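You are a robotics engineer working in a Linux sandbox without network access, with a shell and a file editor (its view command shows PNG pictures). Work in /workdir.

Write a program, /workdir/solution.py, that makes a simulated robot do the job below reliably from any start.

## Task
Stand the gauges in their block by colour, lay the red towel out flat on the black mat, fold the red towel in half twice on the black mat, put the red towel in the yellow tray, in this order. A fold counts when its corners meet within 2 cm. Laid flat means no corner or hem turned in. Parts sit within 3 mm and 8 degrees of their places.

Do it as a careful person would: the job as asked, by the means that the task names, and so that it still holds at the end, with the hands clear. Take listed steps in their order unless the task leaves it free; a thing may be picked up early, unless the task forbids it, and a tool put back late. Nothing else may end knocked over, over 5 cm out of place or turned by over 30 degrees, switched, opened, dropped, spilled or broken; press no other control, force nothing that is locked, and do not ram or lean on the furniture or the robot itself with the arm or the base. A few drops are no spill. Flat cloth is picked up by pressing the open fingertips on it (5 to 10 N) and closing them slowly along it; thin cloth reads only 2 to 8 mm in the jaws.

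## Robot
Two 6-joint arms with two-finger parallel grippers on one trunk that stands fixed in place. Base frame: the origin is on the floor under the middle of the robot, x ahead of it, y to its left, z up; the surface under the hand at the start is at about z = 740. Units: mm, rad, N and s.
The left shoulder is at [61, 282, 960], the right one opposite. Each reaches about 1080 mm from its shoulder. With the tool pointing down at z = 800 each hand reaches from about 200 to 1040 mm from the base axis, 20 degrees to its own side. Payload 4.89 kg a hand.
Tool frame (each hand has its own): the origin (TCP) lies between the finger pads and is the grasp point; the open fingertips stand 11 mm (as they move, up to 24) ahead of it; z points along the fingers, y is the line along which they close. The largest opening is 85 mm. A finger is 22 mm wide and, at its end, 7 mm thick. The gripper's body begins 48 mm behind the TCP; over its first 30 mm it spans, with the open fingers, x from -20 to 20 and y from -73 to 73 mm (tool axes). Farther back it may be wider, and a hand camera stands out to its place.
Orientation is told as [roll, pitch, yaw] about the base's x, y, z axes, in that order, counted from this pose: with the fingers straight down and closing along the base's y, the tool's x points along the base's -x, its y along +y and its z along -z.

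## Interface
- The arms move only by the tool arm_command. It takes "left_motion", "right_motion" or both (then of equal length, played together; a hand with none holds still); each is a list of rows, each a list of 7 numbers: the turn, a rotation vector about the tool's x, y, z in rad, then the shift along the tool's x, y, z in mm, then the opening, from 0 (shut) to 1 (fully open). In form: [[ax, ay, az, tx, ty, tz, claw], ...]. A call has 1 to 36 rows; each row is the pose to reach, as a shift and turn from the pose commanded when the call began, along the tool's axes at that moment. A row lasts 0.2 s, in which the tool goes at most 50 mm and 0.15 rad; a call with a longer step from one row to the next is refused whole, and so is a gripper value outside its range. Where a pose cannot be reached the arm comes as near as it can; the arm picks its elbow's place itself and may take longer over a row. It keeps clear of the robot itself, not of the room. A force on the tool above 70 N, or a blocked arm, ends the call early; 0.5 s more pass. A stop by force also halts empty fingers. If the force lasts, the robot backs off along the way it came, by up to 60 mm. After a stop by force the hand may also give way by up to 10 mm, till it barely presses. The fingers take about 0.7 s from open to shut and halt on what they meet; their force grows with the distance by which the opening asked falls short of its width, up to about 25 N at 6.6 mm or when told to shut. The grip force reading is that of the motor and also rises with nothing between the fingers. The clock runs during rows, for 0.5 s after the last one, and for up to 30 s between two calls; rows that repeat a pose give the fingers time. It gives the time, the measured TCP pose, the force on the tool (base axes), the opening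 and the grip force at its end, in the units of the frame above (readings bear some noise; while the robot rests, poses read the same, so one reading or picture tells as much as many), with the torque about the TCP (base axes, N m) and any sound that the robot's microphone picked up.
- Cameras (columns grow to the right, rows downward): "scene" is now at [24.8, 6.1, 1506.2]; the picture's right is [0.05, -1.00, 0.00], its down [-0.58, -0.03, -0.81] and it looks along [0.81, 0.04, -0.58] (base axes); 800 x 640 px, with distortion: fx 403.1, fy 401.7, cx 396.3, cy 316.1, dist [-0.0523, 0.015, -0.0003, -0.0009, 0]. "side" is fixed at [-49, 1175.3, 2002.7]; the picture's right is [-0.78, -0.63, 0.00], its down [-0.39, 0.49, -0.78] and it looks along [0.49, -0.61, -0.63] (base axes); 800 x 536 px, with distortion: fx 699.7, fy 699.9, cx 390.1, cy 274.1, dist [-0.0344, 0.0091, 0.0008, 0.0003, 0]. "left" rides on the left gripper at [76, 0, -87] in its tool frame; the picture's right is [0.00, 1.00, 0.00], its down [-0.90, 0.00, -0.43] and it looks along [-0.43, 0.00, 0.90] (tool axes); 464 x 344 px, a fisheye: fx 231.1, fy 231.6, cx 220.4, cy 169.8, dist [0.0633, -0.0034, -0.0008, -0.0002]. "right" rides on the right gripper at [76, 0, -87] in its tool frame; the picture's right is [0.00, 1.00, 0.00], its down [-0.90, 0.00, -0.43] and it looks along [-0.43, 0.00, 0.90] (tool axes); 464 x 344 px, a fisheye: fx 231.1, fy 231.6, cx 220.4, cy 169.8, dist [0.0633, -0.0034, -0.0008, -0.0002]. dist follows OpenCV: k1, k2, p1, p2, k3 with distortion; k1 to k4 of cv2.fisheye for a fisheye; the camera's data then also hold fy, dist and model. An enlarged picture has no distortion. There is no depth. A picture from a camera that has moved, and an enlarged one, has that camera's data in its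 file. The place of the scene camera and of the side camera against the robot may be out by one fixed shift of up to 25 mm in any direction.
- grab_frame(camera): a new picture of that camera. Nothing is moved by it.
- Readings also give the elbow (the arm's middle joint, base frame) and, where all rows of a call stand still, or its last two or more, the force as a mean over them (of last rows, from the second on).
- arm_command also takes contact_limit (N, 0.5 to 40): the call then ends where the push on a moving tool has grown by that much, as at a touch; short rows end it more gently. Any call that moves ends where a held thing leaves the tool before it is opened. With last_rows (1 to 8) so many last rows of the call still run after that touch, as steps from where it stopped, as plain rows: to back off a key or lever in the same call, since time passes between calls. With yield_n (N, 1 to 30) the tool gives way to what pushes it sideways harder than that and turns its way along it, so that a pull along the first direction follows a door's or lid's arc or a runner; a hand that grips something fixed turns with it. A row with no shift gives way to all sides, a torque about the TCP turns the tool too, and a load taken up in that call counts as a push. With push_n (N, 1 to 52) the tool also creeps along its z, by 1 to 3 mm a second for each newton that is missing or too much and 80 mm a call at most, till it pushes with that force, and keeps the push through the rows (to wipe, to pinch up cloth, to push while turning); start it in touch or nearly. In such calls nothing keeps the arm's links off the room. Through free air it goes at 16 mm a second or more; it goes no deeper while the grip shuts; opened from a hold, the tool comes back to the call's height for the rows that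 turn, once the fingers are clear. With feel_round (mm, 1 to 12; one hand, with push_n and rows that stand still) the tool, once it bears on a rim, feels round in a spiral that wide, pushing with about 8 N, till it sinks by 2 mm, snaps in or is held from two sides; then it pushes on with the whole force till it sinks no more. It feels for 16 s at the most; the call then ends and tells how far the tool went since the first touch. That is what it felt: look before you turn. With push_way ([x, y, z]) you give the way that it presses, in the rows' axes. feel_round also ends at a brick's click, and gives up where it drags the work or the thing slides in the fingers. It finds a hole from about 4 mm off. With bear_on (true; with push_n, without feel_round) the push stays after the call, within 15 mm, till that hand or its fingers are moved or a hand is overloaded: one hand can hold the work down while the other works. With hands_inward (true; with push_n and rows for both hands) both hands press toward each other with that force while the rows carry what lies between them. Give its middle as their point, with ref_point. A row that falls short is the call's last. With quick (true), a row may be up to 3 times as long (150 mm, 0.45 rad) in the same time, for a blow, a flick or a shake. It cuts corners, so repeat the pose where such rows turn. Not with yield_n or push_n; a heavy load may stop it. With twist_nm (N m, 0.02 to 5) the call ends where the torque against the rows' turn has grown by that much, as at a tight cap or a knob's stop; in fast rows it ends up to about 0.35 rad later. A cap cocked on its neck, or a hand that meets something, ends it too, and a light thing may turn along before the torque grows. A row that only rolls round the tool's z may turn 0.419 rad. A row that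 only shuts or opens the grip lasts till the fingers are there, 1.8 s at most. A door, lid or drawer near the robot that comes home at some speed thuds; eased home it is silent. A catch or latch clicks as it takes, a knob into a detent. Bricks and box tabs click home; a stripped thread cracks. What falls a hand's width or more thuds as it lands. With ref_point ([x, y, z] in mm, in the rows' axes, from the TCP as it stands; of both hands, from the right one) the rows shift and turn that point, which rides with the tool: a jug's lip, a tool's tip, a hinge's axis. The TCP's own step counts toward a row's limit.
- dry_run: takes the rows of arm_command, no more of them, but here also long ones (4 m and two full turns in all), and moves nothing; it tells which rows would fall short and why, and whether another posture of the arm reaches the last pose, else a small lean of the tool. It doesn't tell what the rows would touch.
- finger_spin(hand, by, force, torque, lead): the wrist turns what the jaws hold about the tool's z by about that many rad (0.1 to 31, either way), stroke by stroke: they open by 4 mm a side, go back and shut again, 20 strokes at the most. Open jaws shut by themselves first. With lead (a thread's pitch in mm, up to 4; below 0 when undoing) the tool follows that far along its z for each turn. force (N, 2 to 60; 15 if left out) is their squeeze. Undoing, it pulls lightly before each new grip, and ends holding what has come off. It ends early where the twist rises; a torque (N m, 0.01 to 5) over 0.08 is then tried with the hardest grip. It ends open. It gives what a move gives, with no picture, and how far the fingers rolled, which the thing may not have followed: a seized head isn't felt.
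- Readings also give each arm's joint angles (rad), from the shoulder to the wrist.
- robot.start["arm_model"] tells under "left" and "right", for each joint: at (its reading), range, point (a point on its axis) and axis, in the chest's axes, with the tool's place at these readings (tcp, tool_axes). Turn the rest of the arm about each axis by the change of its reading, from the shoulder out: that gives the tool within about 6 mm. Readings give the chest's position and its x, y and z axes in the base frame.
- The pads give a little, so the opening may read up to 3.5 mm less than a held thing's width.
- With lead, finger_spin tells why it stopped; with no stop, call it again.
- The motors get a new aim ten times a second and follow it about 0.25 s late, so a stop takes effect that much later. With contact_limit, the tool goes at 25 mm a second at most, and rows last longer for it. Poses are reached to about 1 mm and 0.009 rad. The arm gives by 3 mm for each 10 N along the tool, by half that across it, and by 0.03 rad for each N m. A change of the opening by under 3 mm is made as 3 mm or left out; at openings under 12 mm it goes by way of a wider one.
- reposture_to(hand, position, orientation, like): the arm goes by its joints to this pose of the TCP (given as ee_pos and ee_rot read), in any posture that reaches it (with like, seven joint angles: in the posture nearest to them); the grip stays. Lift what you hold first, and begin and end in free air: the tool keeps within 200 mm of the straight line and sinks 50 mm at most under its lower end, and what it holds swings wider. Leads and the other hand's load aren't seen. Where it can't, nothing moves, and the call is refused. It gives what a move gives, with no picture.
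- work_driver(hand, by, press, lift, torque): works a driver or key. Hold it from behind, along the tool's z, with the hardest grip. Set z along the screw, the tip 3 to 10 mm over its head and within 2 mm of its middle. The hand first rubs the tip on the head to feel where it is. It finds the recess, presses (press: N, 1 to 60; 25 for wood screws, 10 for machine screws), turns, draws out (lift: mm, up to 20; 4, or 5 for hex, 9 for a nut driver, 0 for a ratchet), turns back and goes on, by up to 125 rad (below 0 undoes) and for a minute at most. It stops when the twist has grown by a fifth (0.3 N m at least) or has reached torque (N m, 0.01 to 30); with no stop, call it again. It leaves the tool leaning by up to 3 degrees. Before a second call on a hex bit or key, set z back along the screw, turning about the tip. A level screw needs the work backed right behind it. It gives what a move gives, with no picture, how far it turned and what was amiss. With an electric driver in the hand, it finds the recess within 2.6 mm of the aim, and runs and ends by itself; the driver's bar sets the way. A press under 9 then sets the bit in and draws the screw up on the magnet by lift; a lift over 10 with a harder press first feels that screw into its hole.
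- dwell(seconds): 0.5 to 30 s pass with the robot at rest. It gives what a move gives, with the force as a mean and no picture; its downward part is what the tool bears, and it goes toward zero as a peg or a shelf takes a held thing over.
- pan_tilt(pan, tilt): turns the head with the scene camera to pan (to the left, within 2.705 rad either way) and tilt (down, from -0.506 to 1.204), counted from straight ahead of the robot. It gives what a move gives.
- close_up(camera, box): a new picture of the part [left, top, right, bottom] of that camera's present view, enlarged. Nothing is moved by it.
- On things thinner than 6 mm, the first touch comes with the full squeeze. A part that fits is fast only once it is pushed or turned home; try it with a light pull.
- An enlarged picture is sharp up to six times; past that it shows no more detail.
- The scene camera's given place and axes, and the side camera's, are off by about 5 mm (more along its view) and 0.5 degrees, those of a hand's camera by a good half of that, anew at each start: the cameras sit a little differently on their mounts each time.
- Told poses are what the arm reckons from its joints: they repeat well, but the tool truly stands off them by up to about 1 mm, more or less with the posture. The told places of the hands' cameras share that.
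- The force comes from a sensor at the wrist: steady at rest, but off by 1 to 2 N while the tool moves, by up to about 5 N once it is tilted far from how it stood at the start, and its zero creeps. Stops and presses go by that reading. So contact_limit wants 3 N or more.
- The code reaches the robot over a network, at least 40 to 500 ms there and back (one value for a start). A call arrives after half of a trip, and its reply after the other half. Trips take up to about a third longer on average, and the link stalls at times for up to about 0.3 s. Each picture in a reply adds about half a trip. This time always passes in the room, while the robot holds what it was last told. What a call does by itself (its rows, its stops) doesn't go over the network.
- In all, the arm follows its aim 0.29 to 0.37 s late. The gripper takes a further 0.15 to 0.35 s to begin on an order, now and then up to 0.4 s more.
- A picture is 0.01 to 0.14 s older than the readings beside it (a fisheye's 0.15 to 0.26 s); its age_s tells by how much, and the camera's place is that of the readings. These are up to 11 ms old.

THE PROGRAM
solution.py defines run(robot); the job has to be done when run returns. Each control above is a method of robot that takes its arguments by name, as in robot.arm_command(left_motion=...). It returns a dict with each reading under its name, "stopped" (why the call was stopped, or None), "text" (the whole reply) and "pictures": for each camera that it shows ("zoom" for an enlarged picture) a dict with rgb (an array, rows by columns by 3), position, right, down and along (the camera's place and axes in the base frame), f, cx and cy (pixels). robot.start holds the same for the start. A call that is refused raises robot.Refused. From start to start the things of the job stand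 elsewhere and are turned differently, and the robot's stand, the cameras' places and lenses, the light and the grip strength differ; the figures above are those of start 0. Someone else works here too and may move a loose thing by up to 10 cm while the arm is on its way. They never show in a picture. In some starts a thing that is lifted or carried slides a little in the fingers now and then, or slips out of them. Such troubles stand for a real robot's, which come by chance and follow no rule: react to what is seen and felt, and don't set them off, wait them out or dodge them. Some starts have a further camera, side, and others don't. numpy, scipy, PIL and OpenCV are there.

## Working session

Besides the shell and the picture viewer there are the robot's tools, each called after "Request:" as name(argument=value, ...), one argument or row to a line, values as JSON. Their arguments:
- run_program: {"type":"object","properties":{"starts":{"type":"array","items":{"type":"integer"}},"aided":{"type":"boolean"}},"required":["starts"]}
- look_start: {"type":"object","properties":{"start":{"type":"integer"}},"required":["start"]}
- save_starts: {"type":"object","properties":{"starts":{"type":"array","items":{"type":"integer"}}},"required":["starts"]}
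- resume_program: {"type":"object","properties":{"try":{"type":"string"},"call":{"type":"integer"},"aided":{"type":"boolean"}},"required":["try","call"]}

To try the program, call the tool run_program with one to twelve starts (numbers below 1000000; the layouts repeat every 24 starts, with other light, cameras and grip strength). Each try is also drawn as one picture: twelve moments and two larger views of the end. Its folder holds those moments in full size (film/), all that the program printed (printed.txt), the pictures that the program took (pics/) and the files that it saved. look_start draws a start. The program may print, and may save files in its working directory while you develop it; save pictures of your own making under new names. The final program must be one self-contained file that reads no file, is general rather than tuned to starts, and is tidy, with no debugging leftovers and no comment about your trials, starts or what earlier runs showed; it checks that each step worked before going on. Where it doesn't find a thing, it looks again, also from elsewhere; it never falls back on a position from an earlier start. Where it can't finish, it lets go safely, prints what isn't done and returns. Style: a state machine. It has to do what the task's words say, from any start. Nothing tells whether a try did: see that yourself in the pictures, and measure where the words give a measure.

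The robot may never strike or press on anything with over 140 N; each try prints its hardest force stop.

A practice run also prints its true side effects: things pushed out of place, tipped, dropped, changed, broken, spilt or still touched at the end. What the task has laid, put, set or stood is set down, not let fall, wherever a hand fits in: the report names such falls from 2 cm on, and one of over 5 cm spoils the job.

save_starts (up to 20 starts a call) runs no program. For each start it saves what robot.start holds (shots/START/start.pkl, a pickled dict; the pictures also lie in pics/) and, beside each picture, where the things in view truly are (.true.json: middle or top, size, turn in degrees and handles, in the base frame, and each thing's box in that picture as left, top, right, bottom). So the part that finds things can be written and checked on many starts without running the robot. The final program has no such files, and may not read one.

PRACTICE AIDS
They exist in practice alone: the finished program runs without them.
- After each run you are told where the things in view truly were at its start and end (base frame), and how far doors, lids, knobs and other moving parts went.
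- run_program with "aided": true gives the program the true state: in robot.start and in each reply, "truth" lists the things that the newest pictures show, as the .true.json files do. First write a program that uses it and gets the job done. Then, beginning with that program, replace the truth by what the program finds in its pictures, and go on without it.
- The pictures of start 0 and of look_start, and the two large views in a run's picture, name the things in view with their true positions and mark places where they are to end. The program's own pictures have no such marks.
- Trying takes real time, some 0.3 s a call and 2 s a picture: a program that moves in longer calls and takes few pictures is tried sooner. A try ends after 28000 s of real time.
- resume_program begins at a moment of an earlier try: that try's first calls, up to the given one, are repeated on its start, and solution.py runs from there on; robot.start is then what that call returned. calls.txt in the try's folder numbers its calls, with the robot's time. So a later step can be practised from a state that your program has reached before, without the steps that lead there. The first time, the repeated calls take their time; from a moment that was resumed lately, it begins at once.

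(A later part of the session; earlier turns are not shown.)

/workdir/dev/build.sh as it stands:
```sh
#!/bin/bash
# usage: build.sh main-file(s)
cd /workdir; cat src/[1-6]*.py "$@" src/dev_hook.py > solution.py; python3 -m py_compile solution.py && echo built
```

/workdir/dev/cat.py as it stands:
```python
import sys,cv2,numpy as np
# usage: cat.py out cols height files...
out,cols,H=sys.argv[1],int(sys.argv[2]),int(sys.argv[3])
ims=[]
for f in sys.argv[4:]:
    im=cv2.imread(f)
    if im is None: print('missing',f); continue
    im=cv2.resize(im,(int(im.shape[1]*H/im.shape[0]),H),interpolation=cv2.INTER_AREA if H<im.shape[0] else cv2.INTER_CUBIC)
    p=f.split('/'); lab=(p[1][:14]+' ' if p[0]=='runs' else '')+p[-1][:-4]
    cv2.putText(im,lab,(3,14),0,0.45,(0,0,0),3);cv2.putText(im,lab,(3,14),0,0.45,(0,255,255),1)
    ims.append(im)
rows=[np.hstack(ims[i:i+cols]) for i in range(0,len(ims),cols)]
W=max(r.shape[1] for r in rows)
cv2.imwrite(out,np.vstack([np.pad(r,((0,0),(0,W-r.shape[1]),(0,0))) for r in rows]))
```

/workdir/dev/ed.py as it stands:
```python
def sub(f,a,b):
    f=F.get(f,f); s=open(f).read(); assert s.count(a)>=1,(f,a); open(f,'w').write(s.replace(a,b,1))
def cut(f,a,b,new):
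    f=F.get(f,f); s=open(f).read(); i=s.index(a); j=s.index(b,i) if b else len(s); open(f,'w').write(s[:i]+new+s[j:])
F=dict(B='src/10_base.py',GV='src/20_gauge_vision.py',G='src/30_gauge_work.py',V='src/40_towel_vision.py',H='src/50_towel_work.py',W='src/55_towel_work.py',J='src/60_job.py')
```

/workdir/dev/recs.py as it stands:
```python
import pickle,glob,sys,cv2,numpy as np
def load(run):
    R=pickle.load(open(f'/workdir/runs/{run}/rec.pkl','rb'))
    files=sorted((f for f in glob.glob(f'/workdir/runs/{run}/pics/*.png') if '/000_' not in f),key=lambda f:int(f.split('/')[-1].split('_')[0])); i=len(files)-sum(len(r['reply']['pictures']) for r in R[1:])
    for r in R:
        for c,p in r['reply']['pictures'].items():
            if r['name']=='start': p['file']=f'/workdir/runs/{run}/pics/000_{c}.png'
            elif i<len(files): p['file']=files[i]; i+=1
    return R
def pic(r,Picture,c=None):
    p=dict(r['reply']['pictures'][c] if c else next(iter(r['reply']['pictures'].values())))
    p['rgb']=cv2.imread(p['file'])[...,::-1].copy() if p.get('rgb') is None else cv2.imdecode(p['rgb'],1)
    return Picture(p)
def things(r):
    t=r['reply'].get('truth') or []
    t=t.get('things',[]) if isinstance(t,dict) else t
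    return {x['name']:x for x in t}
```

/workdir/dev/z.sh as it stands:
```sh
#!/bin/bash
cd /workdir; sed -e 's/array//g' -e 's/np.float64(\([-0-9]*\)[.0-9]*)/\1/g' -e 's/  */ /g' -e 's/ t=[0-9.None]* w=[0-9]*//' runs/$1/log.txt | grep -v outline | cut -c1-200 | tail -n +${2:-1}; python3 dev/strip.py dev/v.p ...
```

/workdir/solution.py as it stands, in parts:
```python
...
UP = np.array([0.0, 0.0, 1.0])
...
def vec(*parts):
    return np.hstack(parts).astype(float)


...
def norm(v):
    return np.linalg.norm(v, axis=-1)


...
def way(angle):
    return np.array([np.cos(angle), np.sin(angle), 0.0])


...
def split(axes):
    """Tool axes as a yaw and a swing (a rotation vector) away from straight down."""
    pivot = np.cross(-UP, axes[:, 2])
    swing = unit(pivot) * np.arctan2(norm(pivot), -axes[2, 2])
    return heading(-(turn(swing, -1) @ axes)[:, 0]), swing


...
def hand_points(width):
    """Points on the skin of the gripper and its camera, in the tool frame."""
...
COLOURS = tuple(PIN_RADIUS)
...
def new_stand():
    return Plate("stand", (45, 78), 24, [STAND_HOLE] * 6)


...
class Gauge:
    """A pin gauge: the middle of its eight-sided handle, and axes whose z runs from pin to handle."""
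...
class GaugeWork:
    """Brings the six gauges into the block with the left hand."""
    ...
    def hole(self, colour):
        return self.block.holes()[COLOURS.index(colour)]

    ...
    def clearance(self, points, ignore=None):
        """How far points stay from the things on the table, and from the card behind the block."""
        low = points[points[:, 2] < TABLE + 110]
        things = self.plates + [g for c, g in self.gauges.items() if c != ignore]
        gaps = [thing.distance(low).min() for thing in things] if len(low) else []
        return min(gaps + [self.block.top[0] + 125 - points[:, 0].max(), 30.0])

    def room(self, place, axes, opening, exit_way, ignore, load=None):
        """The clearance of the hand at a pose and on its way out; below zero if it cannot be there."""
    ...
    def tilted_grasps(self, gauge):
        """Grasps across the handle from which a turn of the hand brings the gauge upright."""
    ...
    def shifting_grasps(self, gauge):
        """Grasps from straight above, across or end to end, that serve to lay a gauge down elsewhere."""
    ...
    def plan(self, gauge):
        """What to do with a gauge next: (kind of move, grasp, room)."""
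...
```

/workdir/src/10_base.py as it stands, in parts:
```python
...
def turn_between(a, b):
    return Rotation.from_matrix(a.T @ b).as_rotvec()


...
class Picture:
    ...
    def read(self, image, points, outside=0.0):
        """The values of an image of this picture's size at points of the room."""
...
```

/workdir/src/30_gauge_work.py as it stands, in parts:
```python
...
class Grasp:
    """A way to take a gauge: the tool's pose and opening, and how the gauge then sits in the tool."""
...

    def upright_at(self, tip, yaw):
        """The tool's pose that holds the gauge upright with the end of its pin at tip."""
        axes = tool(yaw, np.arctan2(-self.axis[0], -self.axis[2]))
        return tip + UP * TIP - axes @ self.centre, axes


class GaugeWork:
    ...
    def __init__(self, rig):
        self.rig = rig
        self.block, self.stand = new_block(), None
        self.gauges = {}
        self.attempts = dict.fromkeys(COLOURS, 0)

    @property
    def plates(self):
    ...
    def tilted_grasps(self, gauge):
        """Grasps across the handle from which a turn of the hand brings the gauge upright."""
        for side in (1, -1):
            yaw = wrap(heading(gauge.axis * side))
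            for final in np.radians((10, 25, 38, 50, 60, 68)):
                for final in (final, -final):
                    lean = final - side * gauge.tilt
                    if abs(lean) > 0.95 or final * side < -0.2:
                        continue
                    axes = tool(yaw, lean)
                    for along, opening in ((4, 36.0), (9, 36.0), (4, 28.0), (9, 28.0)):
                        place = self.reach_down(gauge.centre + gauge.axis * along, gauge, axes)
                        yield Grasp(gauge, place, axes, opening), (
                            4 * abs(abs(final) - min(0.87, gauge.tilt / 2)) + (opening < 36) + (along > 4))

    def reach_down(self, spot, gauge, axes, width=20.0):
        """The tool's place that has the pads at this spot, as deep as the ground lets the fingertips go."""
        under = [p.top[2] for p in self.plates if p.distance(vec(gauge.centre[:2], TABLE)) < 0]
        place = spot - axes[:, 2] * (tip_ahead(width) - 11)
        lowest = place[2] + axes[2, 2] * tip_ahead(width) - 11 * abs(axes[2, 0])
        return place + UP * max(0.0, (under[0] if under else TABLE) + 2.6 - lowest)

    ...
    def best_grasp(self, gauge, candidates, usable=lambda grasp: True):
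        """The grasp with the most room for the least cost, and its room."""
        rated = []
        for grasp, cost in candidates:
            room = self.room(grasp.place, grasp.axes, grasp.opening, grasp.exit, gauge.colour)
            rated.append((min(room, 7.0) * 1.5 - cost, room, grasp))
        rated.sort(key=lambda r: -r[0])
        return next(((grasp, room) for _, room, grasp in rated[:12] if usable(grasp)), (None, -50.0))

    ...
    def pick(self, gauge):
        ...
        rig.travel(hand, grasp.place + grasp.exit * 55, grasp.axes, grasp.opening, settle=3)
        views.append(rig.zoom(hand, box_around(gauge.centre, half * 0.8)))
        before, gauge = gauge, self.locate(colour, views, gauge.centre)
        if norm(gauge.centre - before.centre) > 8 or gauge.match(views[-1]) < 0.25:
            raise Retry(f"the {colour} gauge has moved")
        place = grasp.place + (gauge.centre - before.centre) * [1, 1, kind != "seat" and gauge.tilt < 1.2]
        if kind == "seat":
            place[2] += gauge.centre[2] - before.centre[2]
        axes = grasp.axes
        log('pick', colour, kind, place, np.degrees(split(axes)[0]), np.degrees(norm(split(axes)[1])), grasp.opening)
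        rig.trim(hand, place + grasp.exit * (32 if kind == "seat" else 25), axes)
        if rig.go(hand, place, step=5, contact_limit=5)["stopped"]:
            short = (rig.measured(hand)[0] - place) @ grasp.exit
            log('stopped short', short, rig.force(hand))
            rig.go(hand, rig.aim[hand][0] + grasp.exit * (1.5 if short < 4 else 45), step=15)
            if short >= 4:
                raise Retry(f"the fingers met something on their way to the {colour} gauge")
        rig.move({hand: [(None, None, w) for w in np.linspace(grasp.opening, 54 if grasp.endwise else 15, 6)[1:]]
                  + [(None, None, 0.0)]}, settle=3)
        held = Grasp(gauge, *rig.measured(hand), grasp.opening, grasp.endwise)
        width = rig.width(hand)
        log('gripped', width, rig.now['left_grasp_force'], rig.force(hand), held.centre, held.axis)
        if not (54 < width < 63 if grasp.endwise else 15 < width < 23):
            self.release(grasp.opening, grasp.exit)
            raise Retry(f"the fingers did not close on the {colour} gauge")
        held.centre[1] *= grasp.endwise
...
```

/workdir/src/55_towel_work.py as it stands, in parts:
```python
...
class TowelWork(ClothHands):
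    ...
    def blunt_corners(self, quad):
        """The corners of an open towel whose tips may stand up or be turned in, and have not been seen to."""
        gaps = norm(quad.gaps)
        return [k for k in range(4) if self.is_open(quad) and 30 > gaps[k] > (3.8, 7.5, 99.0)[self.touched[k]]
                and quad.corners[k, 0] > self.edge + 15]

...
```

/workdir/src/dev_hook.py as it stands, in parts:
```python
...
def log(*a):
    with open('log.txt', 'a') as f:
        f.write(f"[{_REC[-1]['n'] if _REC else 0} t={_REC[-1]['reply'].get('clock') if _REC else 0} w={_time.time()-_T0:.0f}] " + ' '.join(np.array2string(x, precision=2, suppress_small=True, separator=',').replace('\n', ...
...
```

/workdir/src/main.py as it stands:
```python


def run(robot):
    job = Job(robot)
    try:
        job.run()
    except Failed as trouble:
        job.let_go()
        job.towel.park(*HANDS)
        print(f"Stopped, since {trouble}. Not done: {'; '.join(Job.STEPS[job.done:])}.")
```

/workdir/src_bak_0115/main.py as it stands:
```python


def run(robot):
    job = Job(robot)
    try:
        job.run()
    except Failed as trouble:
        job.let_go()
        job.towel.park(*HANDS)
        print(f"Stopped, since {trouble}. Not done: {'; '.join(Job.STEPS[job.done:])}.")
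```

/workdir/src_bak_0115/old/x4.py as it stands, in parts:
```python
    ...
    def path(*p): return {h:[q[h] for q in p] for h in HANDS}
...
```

```bash
cd /workdir; ls runs/043_start69/pics | sed -n 1,400p | grep png | awk -F_ '$1>=154 && $1<=166' | tr '\n' ' '; cd runs/043_start69/pics; python3 ../../../dev/cat.py /workdir/dev/v.png 3 420 156_zoom.png 158_zoom.png 160_zoom.png $(ls | grep png | awk -F_ '$1>=161 && $1<=163'); python3 - <<'E'
import sys; sys.path[:0]=['/workdir','/workdir/dev']
import recs
R=recs.load('043_start69')
for n in (134,135,136,149,150,151,164,165,166): print(n,R[n]['name'],R[n]['reply'].get('left_ee_pos'),R[n]['reply'].get('left_ee_rot'),R[n]['reply'].get('left_wrist_force'),R[n]['reply'].get('left_joint angles'),R[n]['reply'].get('left_elbow'))
print(R[136]['reply']['text'][:900])
E
```

```text
156_zoom.png 158_zoom.png 160_zoom.png 134 arm_command [843.2, 417.4, 788.9] [-0.002, 0.911, 1.366] [-1.5, 2.0, 0.7] [-0.38, 1.133, 0.0, 0.817, 1.335, 0.85, 0.749] [419.9, 556.9, 1140.0]
135 arm_command [843.1, 418.2, 787.9] [0.0, 0.902, 1.37] [-1.8, 1.8, 0.6] [-0.38, 1.131, 0.0, 0.82, 1.344, 0.857, 0.756] [420.0, 556.0, 1141.1]
136 arm_command [842.9, 415.9, 783.8] [-0.002, 0.902, 1.37] [-1.3, 1.9, 0.7] [-0.379, 1.133, 0.0, 0.827, 1.356, 0.853, 0.759] [420.0, 556.1, 1140.1]
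149 arm_command [840.2, 418.5, 788.7] [-0.002, 0.914, 1.363] [-1.9, 2.3, 1.2] [-0.384, 1.131, 0.0, 0.82, 1.326, 0.852, 0.738] [418.9, 556.9, 1141.1]
150 arm_command [841.6, 417.3, 788.9] [0.002, 0.906, 1.365] [-1.7, 2.4, 0.3] [-0.38, 1.131, 0.0, 0.82, 1.335, 0.857, 0.749] [419.9, 556.2, 1140.9]
151 arm_command [840.3, 415.1, 782.4] [0.002, 0.906, 1.367] [-4.3, 2.2, 0.5] [-0.379, 1.133, 0.0, 0.833, 1.351, 0.855, 0.75] [419.7, 556.2, 1140.1]
164 arm_command [840.8, 417.8, 788.4] [0.007, 0.913, 1.361] [-1.4, 2.4, 0.0] [-0.38, 1.138, 0.0, 0.805, 1.314, 0.859, 0.737] [421.1, 557.1, 1138.1]
165 arm_command [840.6, 418.7, 789.1] [-0.003, 0.902, 1.353] [-1.5, 2.1, 0.6] [-0.38, 1.131, 0.0, 0.819, 1.333, 0.862, 0.74] [418.8, 556.0, 1141.0]
166 arm_command [839.4, 414.6, 779.7] [-0.002, 0.902, 1.354] [-4.2, 2.0, 0.3] [-0.377, 1.136, 0.0, 0.833, 1.354, 0.86, 0.745] [421.0, 555.1, 1139.0]
clock: 271.9
left_ee_pos: [842.9, 415.9, 783.8]
left_ee_rot: [-0.002, 0.902, 1.37]
left_wrist_force: [-1.3, 1.9, 0.7]
left_moment: [-0.16, -0.08, 0.32]
left_grip_width: 28.1
left_grasp_force: 0.0
left_joint angles: [-0.379, 1.133, 0.0, 0.827, 1.356, 0.853, 0.759]
left_elbow: [420.0, 556.1, 1140.1]
right_ee_pos: [490.6, -590.3, 1020.2]
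right_ee_rot: [0.0, 0.0, 0.0]
right_wrist_force: [-0.8, -0.3, -0.1]
right_moment: [0.03, -0.12, -0.01]
right_grip_width: 85.1
right_grasp_force: 0.1
right_joint angles: [-0.67, -0.068, 0.0, 1.955, 1.887, 1.571, -0.67]
right_elbow: [41.2, -396.1, 1384.2]
left joints allow a turn about the tool's z of: [3.665, -2.269]
chest position: [-0.1, 0.1, 960.1]
chest axes: [[1.0, 0.0, 0.0], [0.0, 1.0, 0.0], [0.0, 0.0, 1.0]]
head pan, tilt: [0.0, 0.719]
stopped in row 3 (left hand): the force on the tool changed by as much as was asked; the commanded pose now lies on t
```

View /workdir/dev/v.png

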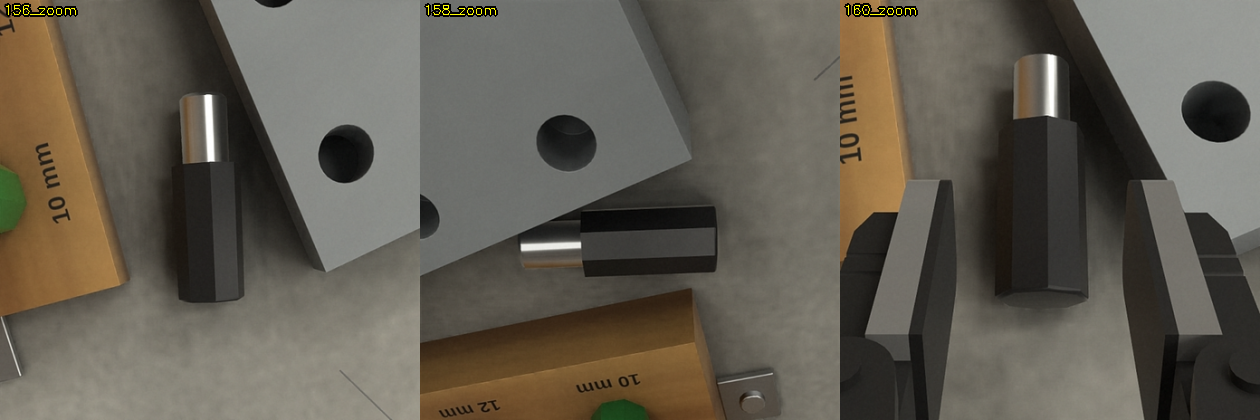

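```bash
cd /workdir; cat > /tmp/g.py <<'E'
import sys; sys.path[:0]=['/workdir','/workdir/dev']
import numpy as np,time
np.set_printoptions(precision=1,suppress=True,linewidth=180)
import solution as S
from solution import *
S.log=lambda *a:None
w=GaugeWork(None); w.block.top=vec(920.3,318.9,768); w.block.yaw=0.0; w.stand=new_stand(); w.stand.top=vec(775,328,764); w.stand.yaw=0.19
for c in COLOURS[:5]: w.gauges[c]=Gauge(c,w.hole(c)+UP*20,UP)
g=w.gauges['black']=Gauge('black',(836,393.4,750),way(np.radians(78)))
for name,c in (('tilted',w.tilted_grasps(g)),('shift',w.shifting_grasps(g))):
    for gr,cost in c:
        r=w.room(gr.place,gr.axes,gr.opening,gr.exit,'black')
        pts=hand_points(gr.opening)@gr.axes.T+gr.place
        if r>-5: print(name,gr.place,np.degrees(split(gr.axes)[0]).round(),np.degrees(norm(split(gr.axes)[1])).round(),gr.opening,'room %.1f cost %.1f'%(r,cost),'fine %.1f'%w.clearance(np.vstack([pts+gr.exit*d for d in range(0,36,2)]),'black'))
t=time.time(); k=w.plan(g); print(k[0],k[1].place,k[2],time.time()-t)
E
python3 /tmp/g.py; python3 - <<'E'
import json,glob
for s in (21,):
    d=json.load(open(glob.glob(f'/workdir/shots/{s}/pics/*scene.true.json')[0]))
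    for t in (d if isinstance(d,list) else d['things']):
        if 'block' in t['name'] or 'stand' in t['name']: print(t)
E
```

```text
tilted [839.  407.5 766.2] 78.0 52.0 36.0 room -1.3 cost 0.5 fine -1.3
tilted [840.  412.4 766.2] 78.0 52.0 36.0 room -0.2 cost 1.5 fine -0.2
tilted [839.  407.5 766.2] 78.0 52.0 28.0 room 2.7 cost 1.5 fine 2.4
tilted [840.  412.4 766.2] 78.0 52.0 28.0 room 2.4 cost 2.5 fine 2.4
tilted [838.6 405.6 768.2] 78.0 40.0 36.0 room -1.0 cost 0.3 fine -1.0
tilted [839.6 410.5 768.2] 78.0 40.0 36.0 room -0.4 cost 1.3 fine -0.4
tilted [838.6 405.6 768.2] 78.0 40.0 28.0 room 2.1 cost 1.3 fine 2.1
tilted [839.6 410.5 768.2] 78.0 40.0 28.0 room 3.0 cost 2.3 fine 3.0
tilted [838.2 403.8 769.1] 78.0 30.0 36.0 room -0.7 cost 1.0 fine -0.7
tilted [839.2 408.7 769.1] 78.0 30.0 36.0 room -0.3 cost 2.0 fine -0.5
tilted [838.2 403.8 769.1] 78.0 30.0 28.0 room 2.4 cost 2.0 fine 2.4
tilted [839.2 408.7 769.1] 78.0 30.0 28.0 room 2.5 cost 3.0 fine 2.5
tilted [837.9 402.1 769.2] 78.0 22.0 36.0 room -0.6 cost 1.6 fine -0.6
tilted [838.9 407.  769.2] 78.0 22.0 36.0 room -0.7 cost 2.6 fine -0.7
tilted [837.9 402.1 769.2] 78.0 22.0 28.0 room 2.4 cost 2.6 fine 2.4
tilted [838.9 407.  769.2] 78.0 22.0 28.0 room 2.5 cost 3.6 fine 2.4
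tilted [838.6 405.6 768.2] -102.0 40.0 36.0 room -1.0 cost 0.3 fine -1.0
tilted [839.6 410.5 768.2] -102.0 40.0 36.0 room -0.4 cost 1.3 fine -0.4
tilted [838.6 405.6 768.2] -102.0 40.0 28.0 room 2.1 cost 1.3 fine 2.1
tilted [839.6 410.5 768.2] -102.0 40.0 28.0 room 3.0 cost 2.3 fine 3.0
tilted [838.2 403.8 769.1] -102.0 30.0 36.0 room -0.7 cost 1.0 fine -0.7
tilted [839.2 408.7 769.1] -102.0 30.0 36.0 room -0.3 cost 2.0 fine -0.5
tilted [838.2 403.8 769.1] -102.0 30.0 28.0 room 2.4 cost 2.0 fine 2.4
tilted [839.2 408.7 769.1] -102.0 30.0 28.0 room 2.5 cost 3.0 fine 2.5
tilted [837.9 402.1 769.2] -102.0 22.0 36.0 room -0.6 cost 1.6 fine -0.6
tilted [838.9 407.  769.2] -102.0 22.0 36.0 room -0.7 cost 2.6 fine -0.7
tilted [837.9 402.1 769.2] -102.0 22.0 28.0 room 2.4 cost 2.6 fine 2.4
tilted [838.9 407.  769.2] -102.0 22.0 28.0 room 2.5 cost 3.6 fine 2.4
shift [836.  393.4 766.8] 78.0 0.0 36.0 room -3.6 cost 0.0 fine -3.6
shift [836.  393.4 766.8] 78.0 0.0 27.0 room -3.0 cost 1.0 fine -3.0
shift [838.1 403.2 766.8] 78.0 0.0 27.0 room -3.0 cost 2.0 fine -3.0
shift [833.9 383.6 766.8] 78.0 0.0 27.0 room -3.0 cost 2.0 fine -3.0
shift [833.9 383.6 761.9] 168.0 0.0 74.0 room -4.4 cost 2.0 fine -4.4
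shift [833.9 383.6 761.9] 168.0 0.0 68.0 room -3.4 cost 2.5 fine -3.4
shift [836.9 383.  761.9] 168.0 0.0 74.0 room -1.8 cost 2.8 fine -1.8
shift [836.9 383.  761.9] 168.0 0.0 68.0 room -0.6 cost 3.2 fine -0.6
shift [839.8 382.4 761.9] 168.0 0.0 74.0 room 1.0 cost 3.5 fine 1.0
shift [839.8 382.4 761.9] 168.0 0.0 68.0 room 2.1 cost 4.0 fine 2.1
shift [836.  393.4 766.8] -102.0 0.0 36.0 room -3.6 cost 0.0 fine -3.6
shift [836.  393.4 766.8] -102.0 0.0 27.0 room -3.0 cost 1.0 fine -3.0
shift [838.1 403.2 766.8] -102.0 0.0 27.0 room -3.0 cost 2.0 fine -3.0
shift [833.9 383.6 766.8] -102.0 0.0 27.0 room -3.0 cost 2.0 fine -3.0
shift [833.9 383.6 761.9] -12.0 0.0 74.0 room -4.4 cost 2.0 fine -4.4
shift [833.9 383.6 761.9] -12.0 0.0 68.0 room -3.4 cost 2.5 fine -3.4
shift [836.9 383.  761.9] -12.0 0.0 74.0 room -1.8 cost 2.8 fine -1.8
shift [836.9 383.  761.9] -12.0 0.0 68.0 room -0.6 cost 3.2 fine -0.6
shift [839.8 382.4 761.9] -12.0 0.0 74.0 room 1.0 cost 3.5 fine 1.0
shift [839.8 382.4 761.9] -12.0 0.0 68.0 room 2.1 cost 4.0 fine 2.1
raise [839.  407.5 766.2] 2.736495746957303 0.15044379234313965
{'name': 'grey drip stand', 'centre': [775.0, 328.0, 752.0], 'size': [156.0, 90.0, 24.0], 'yaw': -79.0, 'tilt': 0, 'foot_top_z': [740.0, 764.0], 'box': [255, 359, 314, 394]}
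```

```bash
cd /workdir; cat > /tmp/e.py <<'E'
exec(open('dev/ed.py').read())
sub('G','''        self.attempts = dict.fromkeys(COLOURS, 0)
''','''        self.attempts = dict.fromkeys(COLOURS, 0)
        self.blocked = []
''')
sub('G','''                    for along, opening in ((4, 36.0), (9, 36.0), (4, 28.0), (9, 28.0)):
                        place = self.reach_down(gauge.centre + gauge.axis * along, gauge, axes)
                        yield Grasp(gauge, place, axes, opening), (
                            4 * abs(abs(final) - min(0.87, gauge.tilt / 2)) + (opening < 36) + (along > 4))''',
'''                    for along, (opening, cost) in itertools.product((4, 9), ((36.0, 0), (28.0, 1), (24.5, 2.5))):
                        place = self.reach_down(gauge.centre + gauge.axis * along, gauge, axes)
                        yield Grasp(gauge, place, axes, opening), (
                            4 * abs(abs(final) - min(0.87, gauge.tilt / 2)) + cost + (along > 4))''')
sub('G','''            rated.append((min(room, 7.0)''','''            room -= 4 * sum(grasp.resembles(other) for other in self.blocked)
            rated.append((min(room, 7.0)''')
sub('G','''    def upright_at(self''','''    def resembles(self, other):
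        return norm(self.place - other.place) < 3.5 and norm(turn_between(self.axes, other.axes)) < 0.12

    def upright_at(self''')
sub('G','''        axes = grasp.axes
        log('pick\'''','''        axes = grasp.axes
        place = max((place + axes[:, 1] * aside for aside in (0, 1.3, -1.3)),
                    key=lambda p: min(self.room(p, axes, grasp.opening, grasp.exit, colour), 3.5))
        log('pick\'''')
sub('G','''            if short >= 4:
''','''            if short >= 4:
                self.blocked.append(grasp)
''')
E
python3 /tmp/e.py; dev/build.sh src/main.py; python3 /tmp/g.py | tail -1; for f in runs/04[3]_start*/log.txt runs/038_start*/log.txt; do grep -B3 -A3 "turn out" $f | grep "outline\|turn out" | sed -e 's/ t=[0-9.None]* w=[0-9]*//' | cut -c1-130 | sed "s/^/${f:14:2} /"; done | head -70
```

```text
built
raise [839.6 410.5 768.2] 4.5084988853243555 0.21736860275268555
60 [211] turn out True ['left'] [1.,4.,3.,1.]
60 [217] outline left 1.01 True | [[1009,-183,746],[1004,141,745],[678,136,743],[680,-189,743]] 1.0
61 [246] turn out True ['left'] [4.,4.,3.,0.]
61 [252] outline left 1.01 True | [[653,131,747],[977,148,744],[1001,-172,743],[673,-192,744]] 1.0
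61 [252] turn out True ['left'] [4.,4.,3.,0.]
61 [258] outline left 1.01 True | [[653,131,747],[977,148,744],[1001,-172,743],[673,-192,744]] 1.0
61 [452] turn out True ['left', 'right'] [15., 2.,12., 2.]
61 [459] outline left 0.73 True | [[1041,-71,749],[984,195,743],[743,155,746],[717,-101,743]] 0.72
62 [296] turn out True ['left', 'right'] [14., 2., 2., 7.]
62 [303] outline left 0.96 True | [[1009,94,743],[1005,-198,743],[691,-215,743],[689,111,743]] 0.95
63 [236] turn out True ['right'] [3.,1.,2.,4.]
63 [244] outline left 0.97 True | [[1009,-158,743],[688,-145,745],[686,172,744],[1000,165,743]] 0.97
64 [354] turn out True ['left'] [4.,3.,3.,1.]
64 [360] outline left 1.01 True | [[990,-137,744],[1036,183,743],[712,223,743],[670,-94,752]] 1.0
65 [209] turn out True ['left'] [1.,4.,2.,0.]
65 [215] outline left 1.01 True | [[998,-131,746],[995,193,744],[667,190,743],[670,-135,743]] 1.0
66 [202] turn out True ['left'] [14., 6., 2., 1.]
66 [208] outline left 1.00 True | [[698,268,743],[691,-53,743],[1019,-54,743],[1004,252,743]] 1.0
66 [208] turn out True ['left'] [15., 7., 3., 3.]
66 [214] outline left 1.00 True | [[725,295,743],[714,-25,743],[1042,-31,743],[1031,275,743]] 0.98
66 [214] turn out True ['left'] [16., 6., 3., 3.]
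66 [220] outline left 1.00 True | [[725,295,743],[714,-25,743],[1042,-31,743],[1031,275,743]] 0.98
66 [275] turn out True ['left'] [9.,2.,2.,2.]
66 [281] outline left 1.00 True | [[697,276,743],[684,-47,743],[1012,-57,750],[1009,254,743]] 0.98
66 [281] turn out True ['left'] [16., 3., 3., 1.]
66 [287] outline left 1.00 True | [[724,302,743],[706,-21,743],[1033,-36,750],[1029,270,743]] 0.99
67 [310] turn out True ['left'] [5.,5.,2.,0.]
67 [316] outline left 1.01 True | [[687,234,743],[695,-91,743],[1020,-78,752],[1012,242,743]] 1.0
67 [316] turn out True ['left'] [5.,5.,2.,1.]
67 [322] outline left 1.01 True | [[685,235,743],[695,-91,743],[1020,-78,752],[1012,242,743]] 1.0
68 [192] turn out True ['left'] [1.,4.,1.,2.]
68 [198] outline left 1.01 True | [[1001,-129,749],[992,194,743],[664,185,743],[675,-140,743]] 1.0
68 [334] turn out True ['left'] [ 2., 4.,41., 2.]
68 [340] outline left 1.00 True | [[1007,-133,743],[705,-98,765],[669,177,744],[991,190,750]] 0.98
68 [360] turn out True ['left', 'right'] [ 1., 4., 1.,10.]
68 [367] outline left 1.00 True | [[1004,169,743],[1014,-142,743],[703,-176,745],[681,148,751]] 0.99
68 [367] turn out True ['right'] [ 2., 4., 1.,11.]
68 [375] outline left 1.00 False | [[1017,157,743],[1037,-159,743],[725,-194,745],[698,128,751]] 1.0
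68 [377] outline left 1.01 True | [[1017,157,743],[1037,-159,743],[725,-194,745],[698,128,751]] 1.0
68 [432] turn out True ['left', 'right'] [ 2.,14., 2., 6.]
68 [439] outline left 1.01 True | [[990,195,743],[991,-128,743],[666,-136,746],[668,185,753]] 1.0
70 [228] turn out True ['left', 'right'] [2.,5.,6.,1.]
70 [235] outline left 1.00 True | [[658,200,743],[638,-121,743],[965,-134,748],[982,188,743]] 1.0
71 [206] turn out True ['left'] [15., 5., 2., 3.]
71 [212] outline left 1.01 True | [[680,217,744],[673,-104,743],[998,-104,751],[988,205,743]] 1.0
71 [212] turn out True ['left'] [13., 5., 3., 0.]
71 [218] outline left 0.99 True | [[712,248,744],[698,-73,743],[1024,-77,751],[1008,219,743]] 1.0
71 [218] turn out True ['left'] [19., 5., 3., 0.]
71 [224] outline left 0.99 True | [[712,248,744],[698,-73,743],[1024,-77,751],[1008,219,743]] 1.0
71 [288] turn out True ['left'] [2.,4.,4.,2.]
71 [294] outline left 1.00 True | [[658,-125,746],[666,193,748],[991,195,743],[974,-121,761]] 1.0
71 [294] turn out True ['right'] [1.,2.,4.,3.]
71 [302] outline left 1.00 True | [[658,-125,744],[666,193,748],[991,195,743],[974,-121,761]] 1.0
25 [83] turn out True ['left', 'right'] [1.,5.,7.,4.]
25 [90] outline left 0.99 True | [[652,-184,743],[652,129,749],[979,142,743],[965,-172,758]] 0.98
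25 [90] turn out True ['right'] [1.,2.,5.,5.]
25 [98] outline left 0.99 True | [[653,-185,743],[652,129,749],[979,142,743],[974,-179,757]] 0.98
26 [170] turn out True ['left', 'right'] [22., 4., 4., 2.]
26 [177] outline left 0.99 True | [[1025,-82,745],[980,207,745],[693,227,748],[700,-96,743]] 0.98
26 [177] turn out True ['left'] [22., 1., 4., 4.]
26 [183] outline left 0.98 True | [[1055,-45,746],[999,227,746],[731,268,747],[730,-55,743]] 0.96
30 [83] turn out True ['right'] [1.,3.,6.,3.]
30 [91] outline left 1.00 True | [[671,-133,743],[654,191,746],[982,202,743],[997,-118,743]] 1.0
35 [106] turn out True ['left'] [4.,1.,3.,1.]
35 [112] outline left 1.02 True | [[672,318,743],[646,-8,743],[973,-32,743],[999,292,744]] 1.0
38 [88] turn out True ['left'] [ 1.,13., 1., 1.]
38 [94] outline left 1.01 False | [[962,102,745],[644,66,757],[668,-251,744],[990,-220,755]] 1.0
38 [96] outline left 1.01 True | [[962,102,745],[644,66,757],[668,-251,744],[990,-220,755]] 1.0
38 [96] turn out True ['left'] [2.,9.,2.,1.]
38 [102] outline left 1.01 False | [[962,102,745],[643,67,758],[668,-251,744],[990,-220,755]] 1.0
```

```bash
cd /workdir; python3 - <<'E'
exec(open('dev/ed.py').read())
sub('W','(3.8, 7.5, 99.0)','(6.0, 7.5, 99.0)')
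E
dev/build.sh src/main.py
```

```text
built
```

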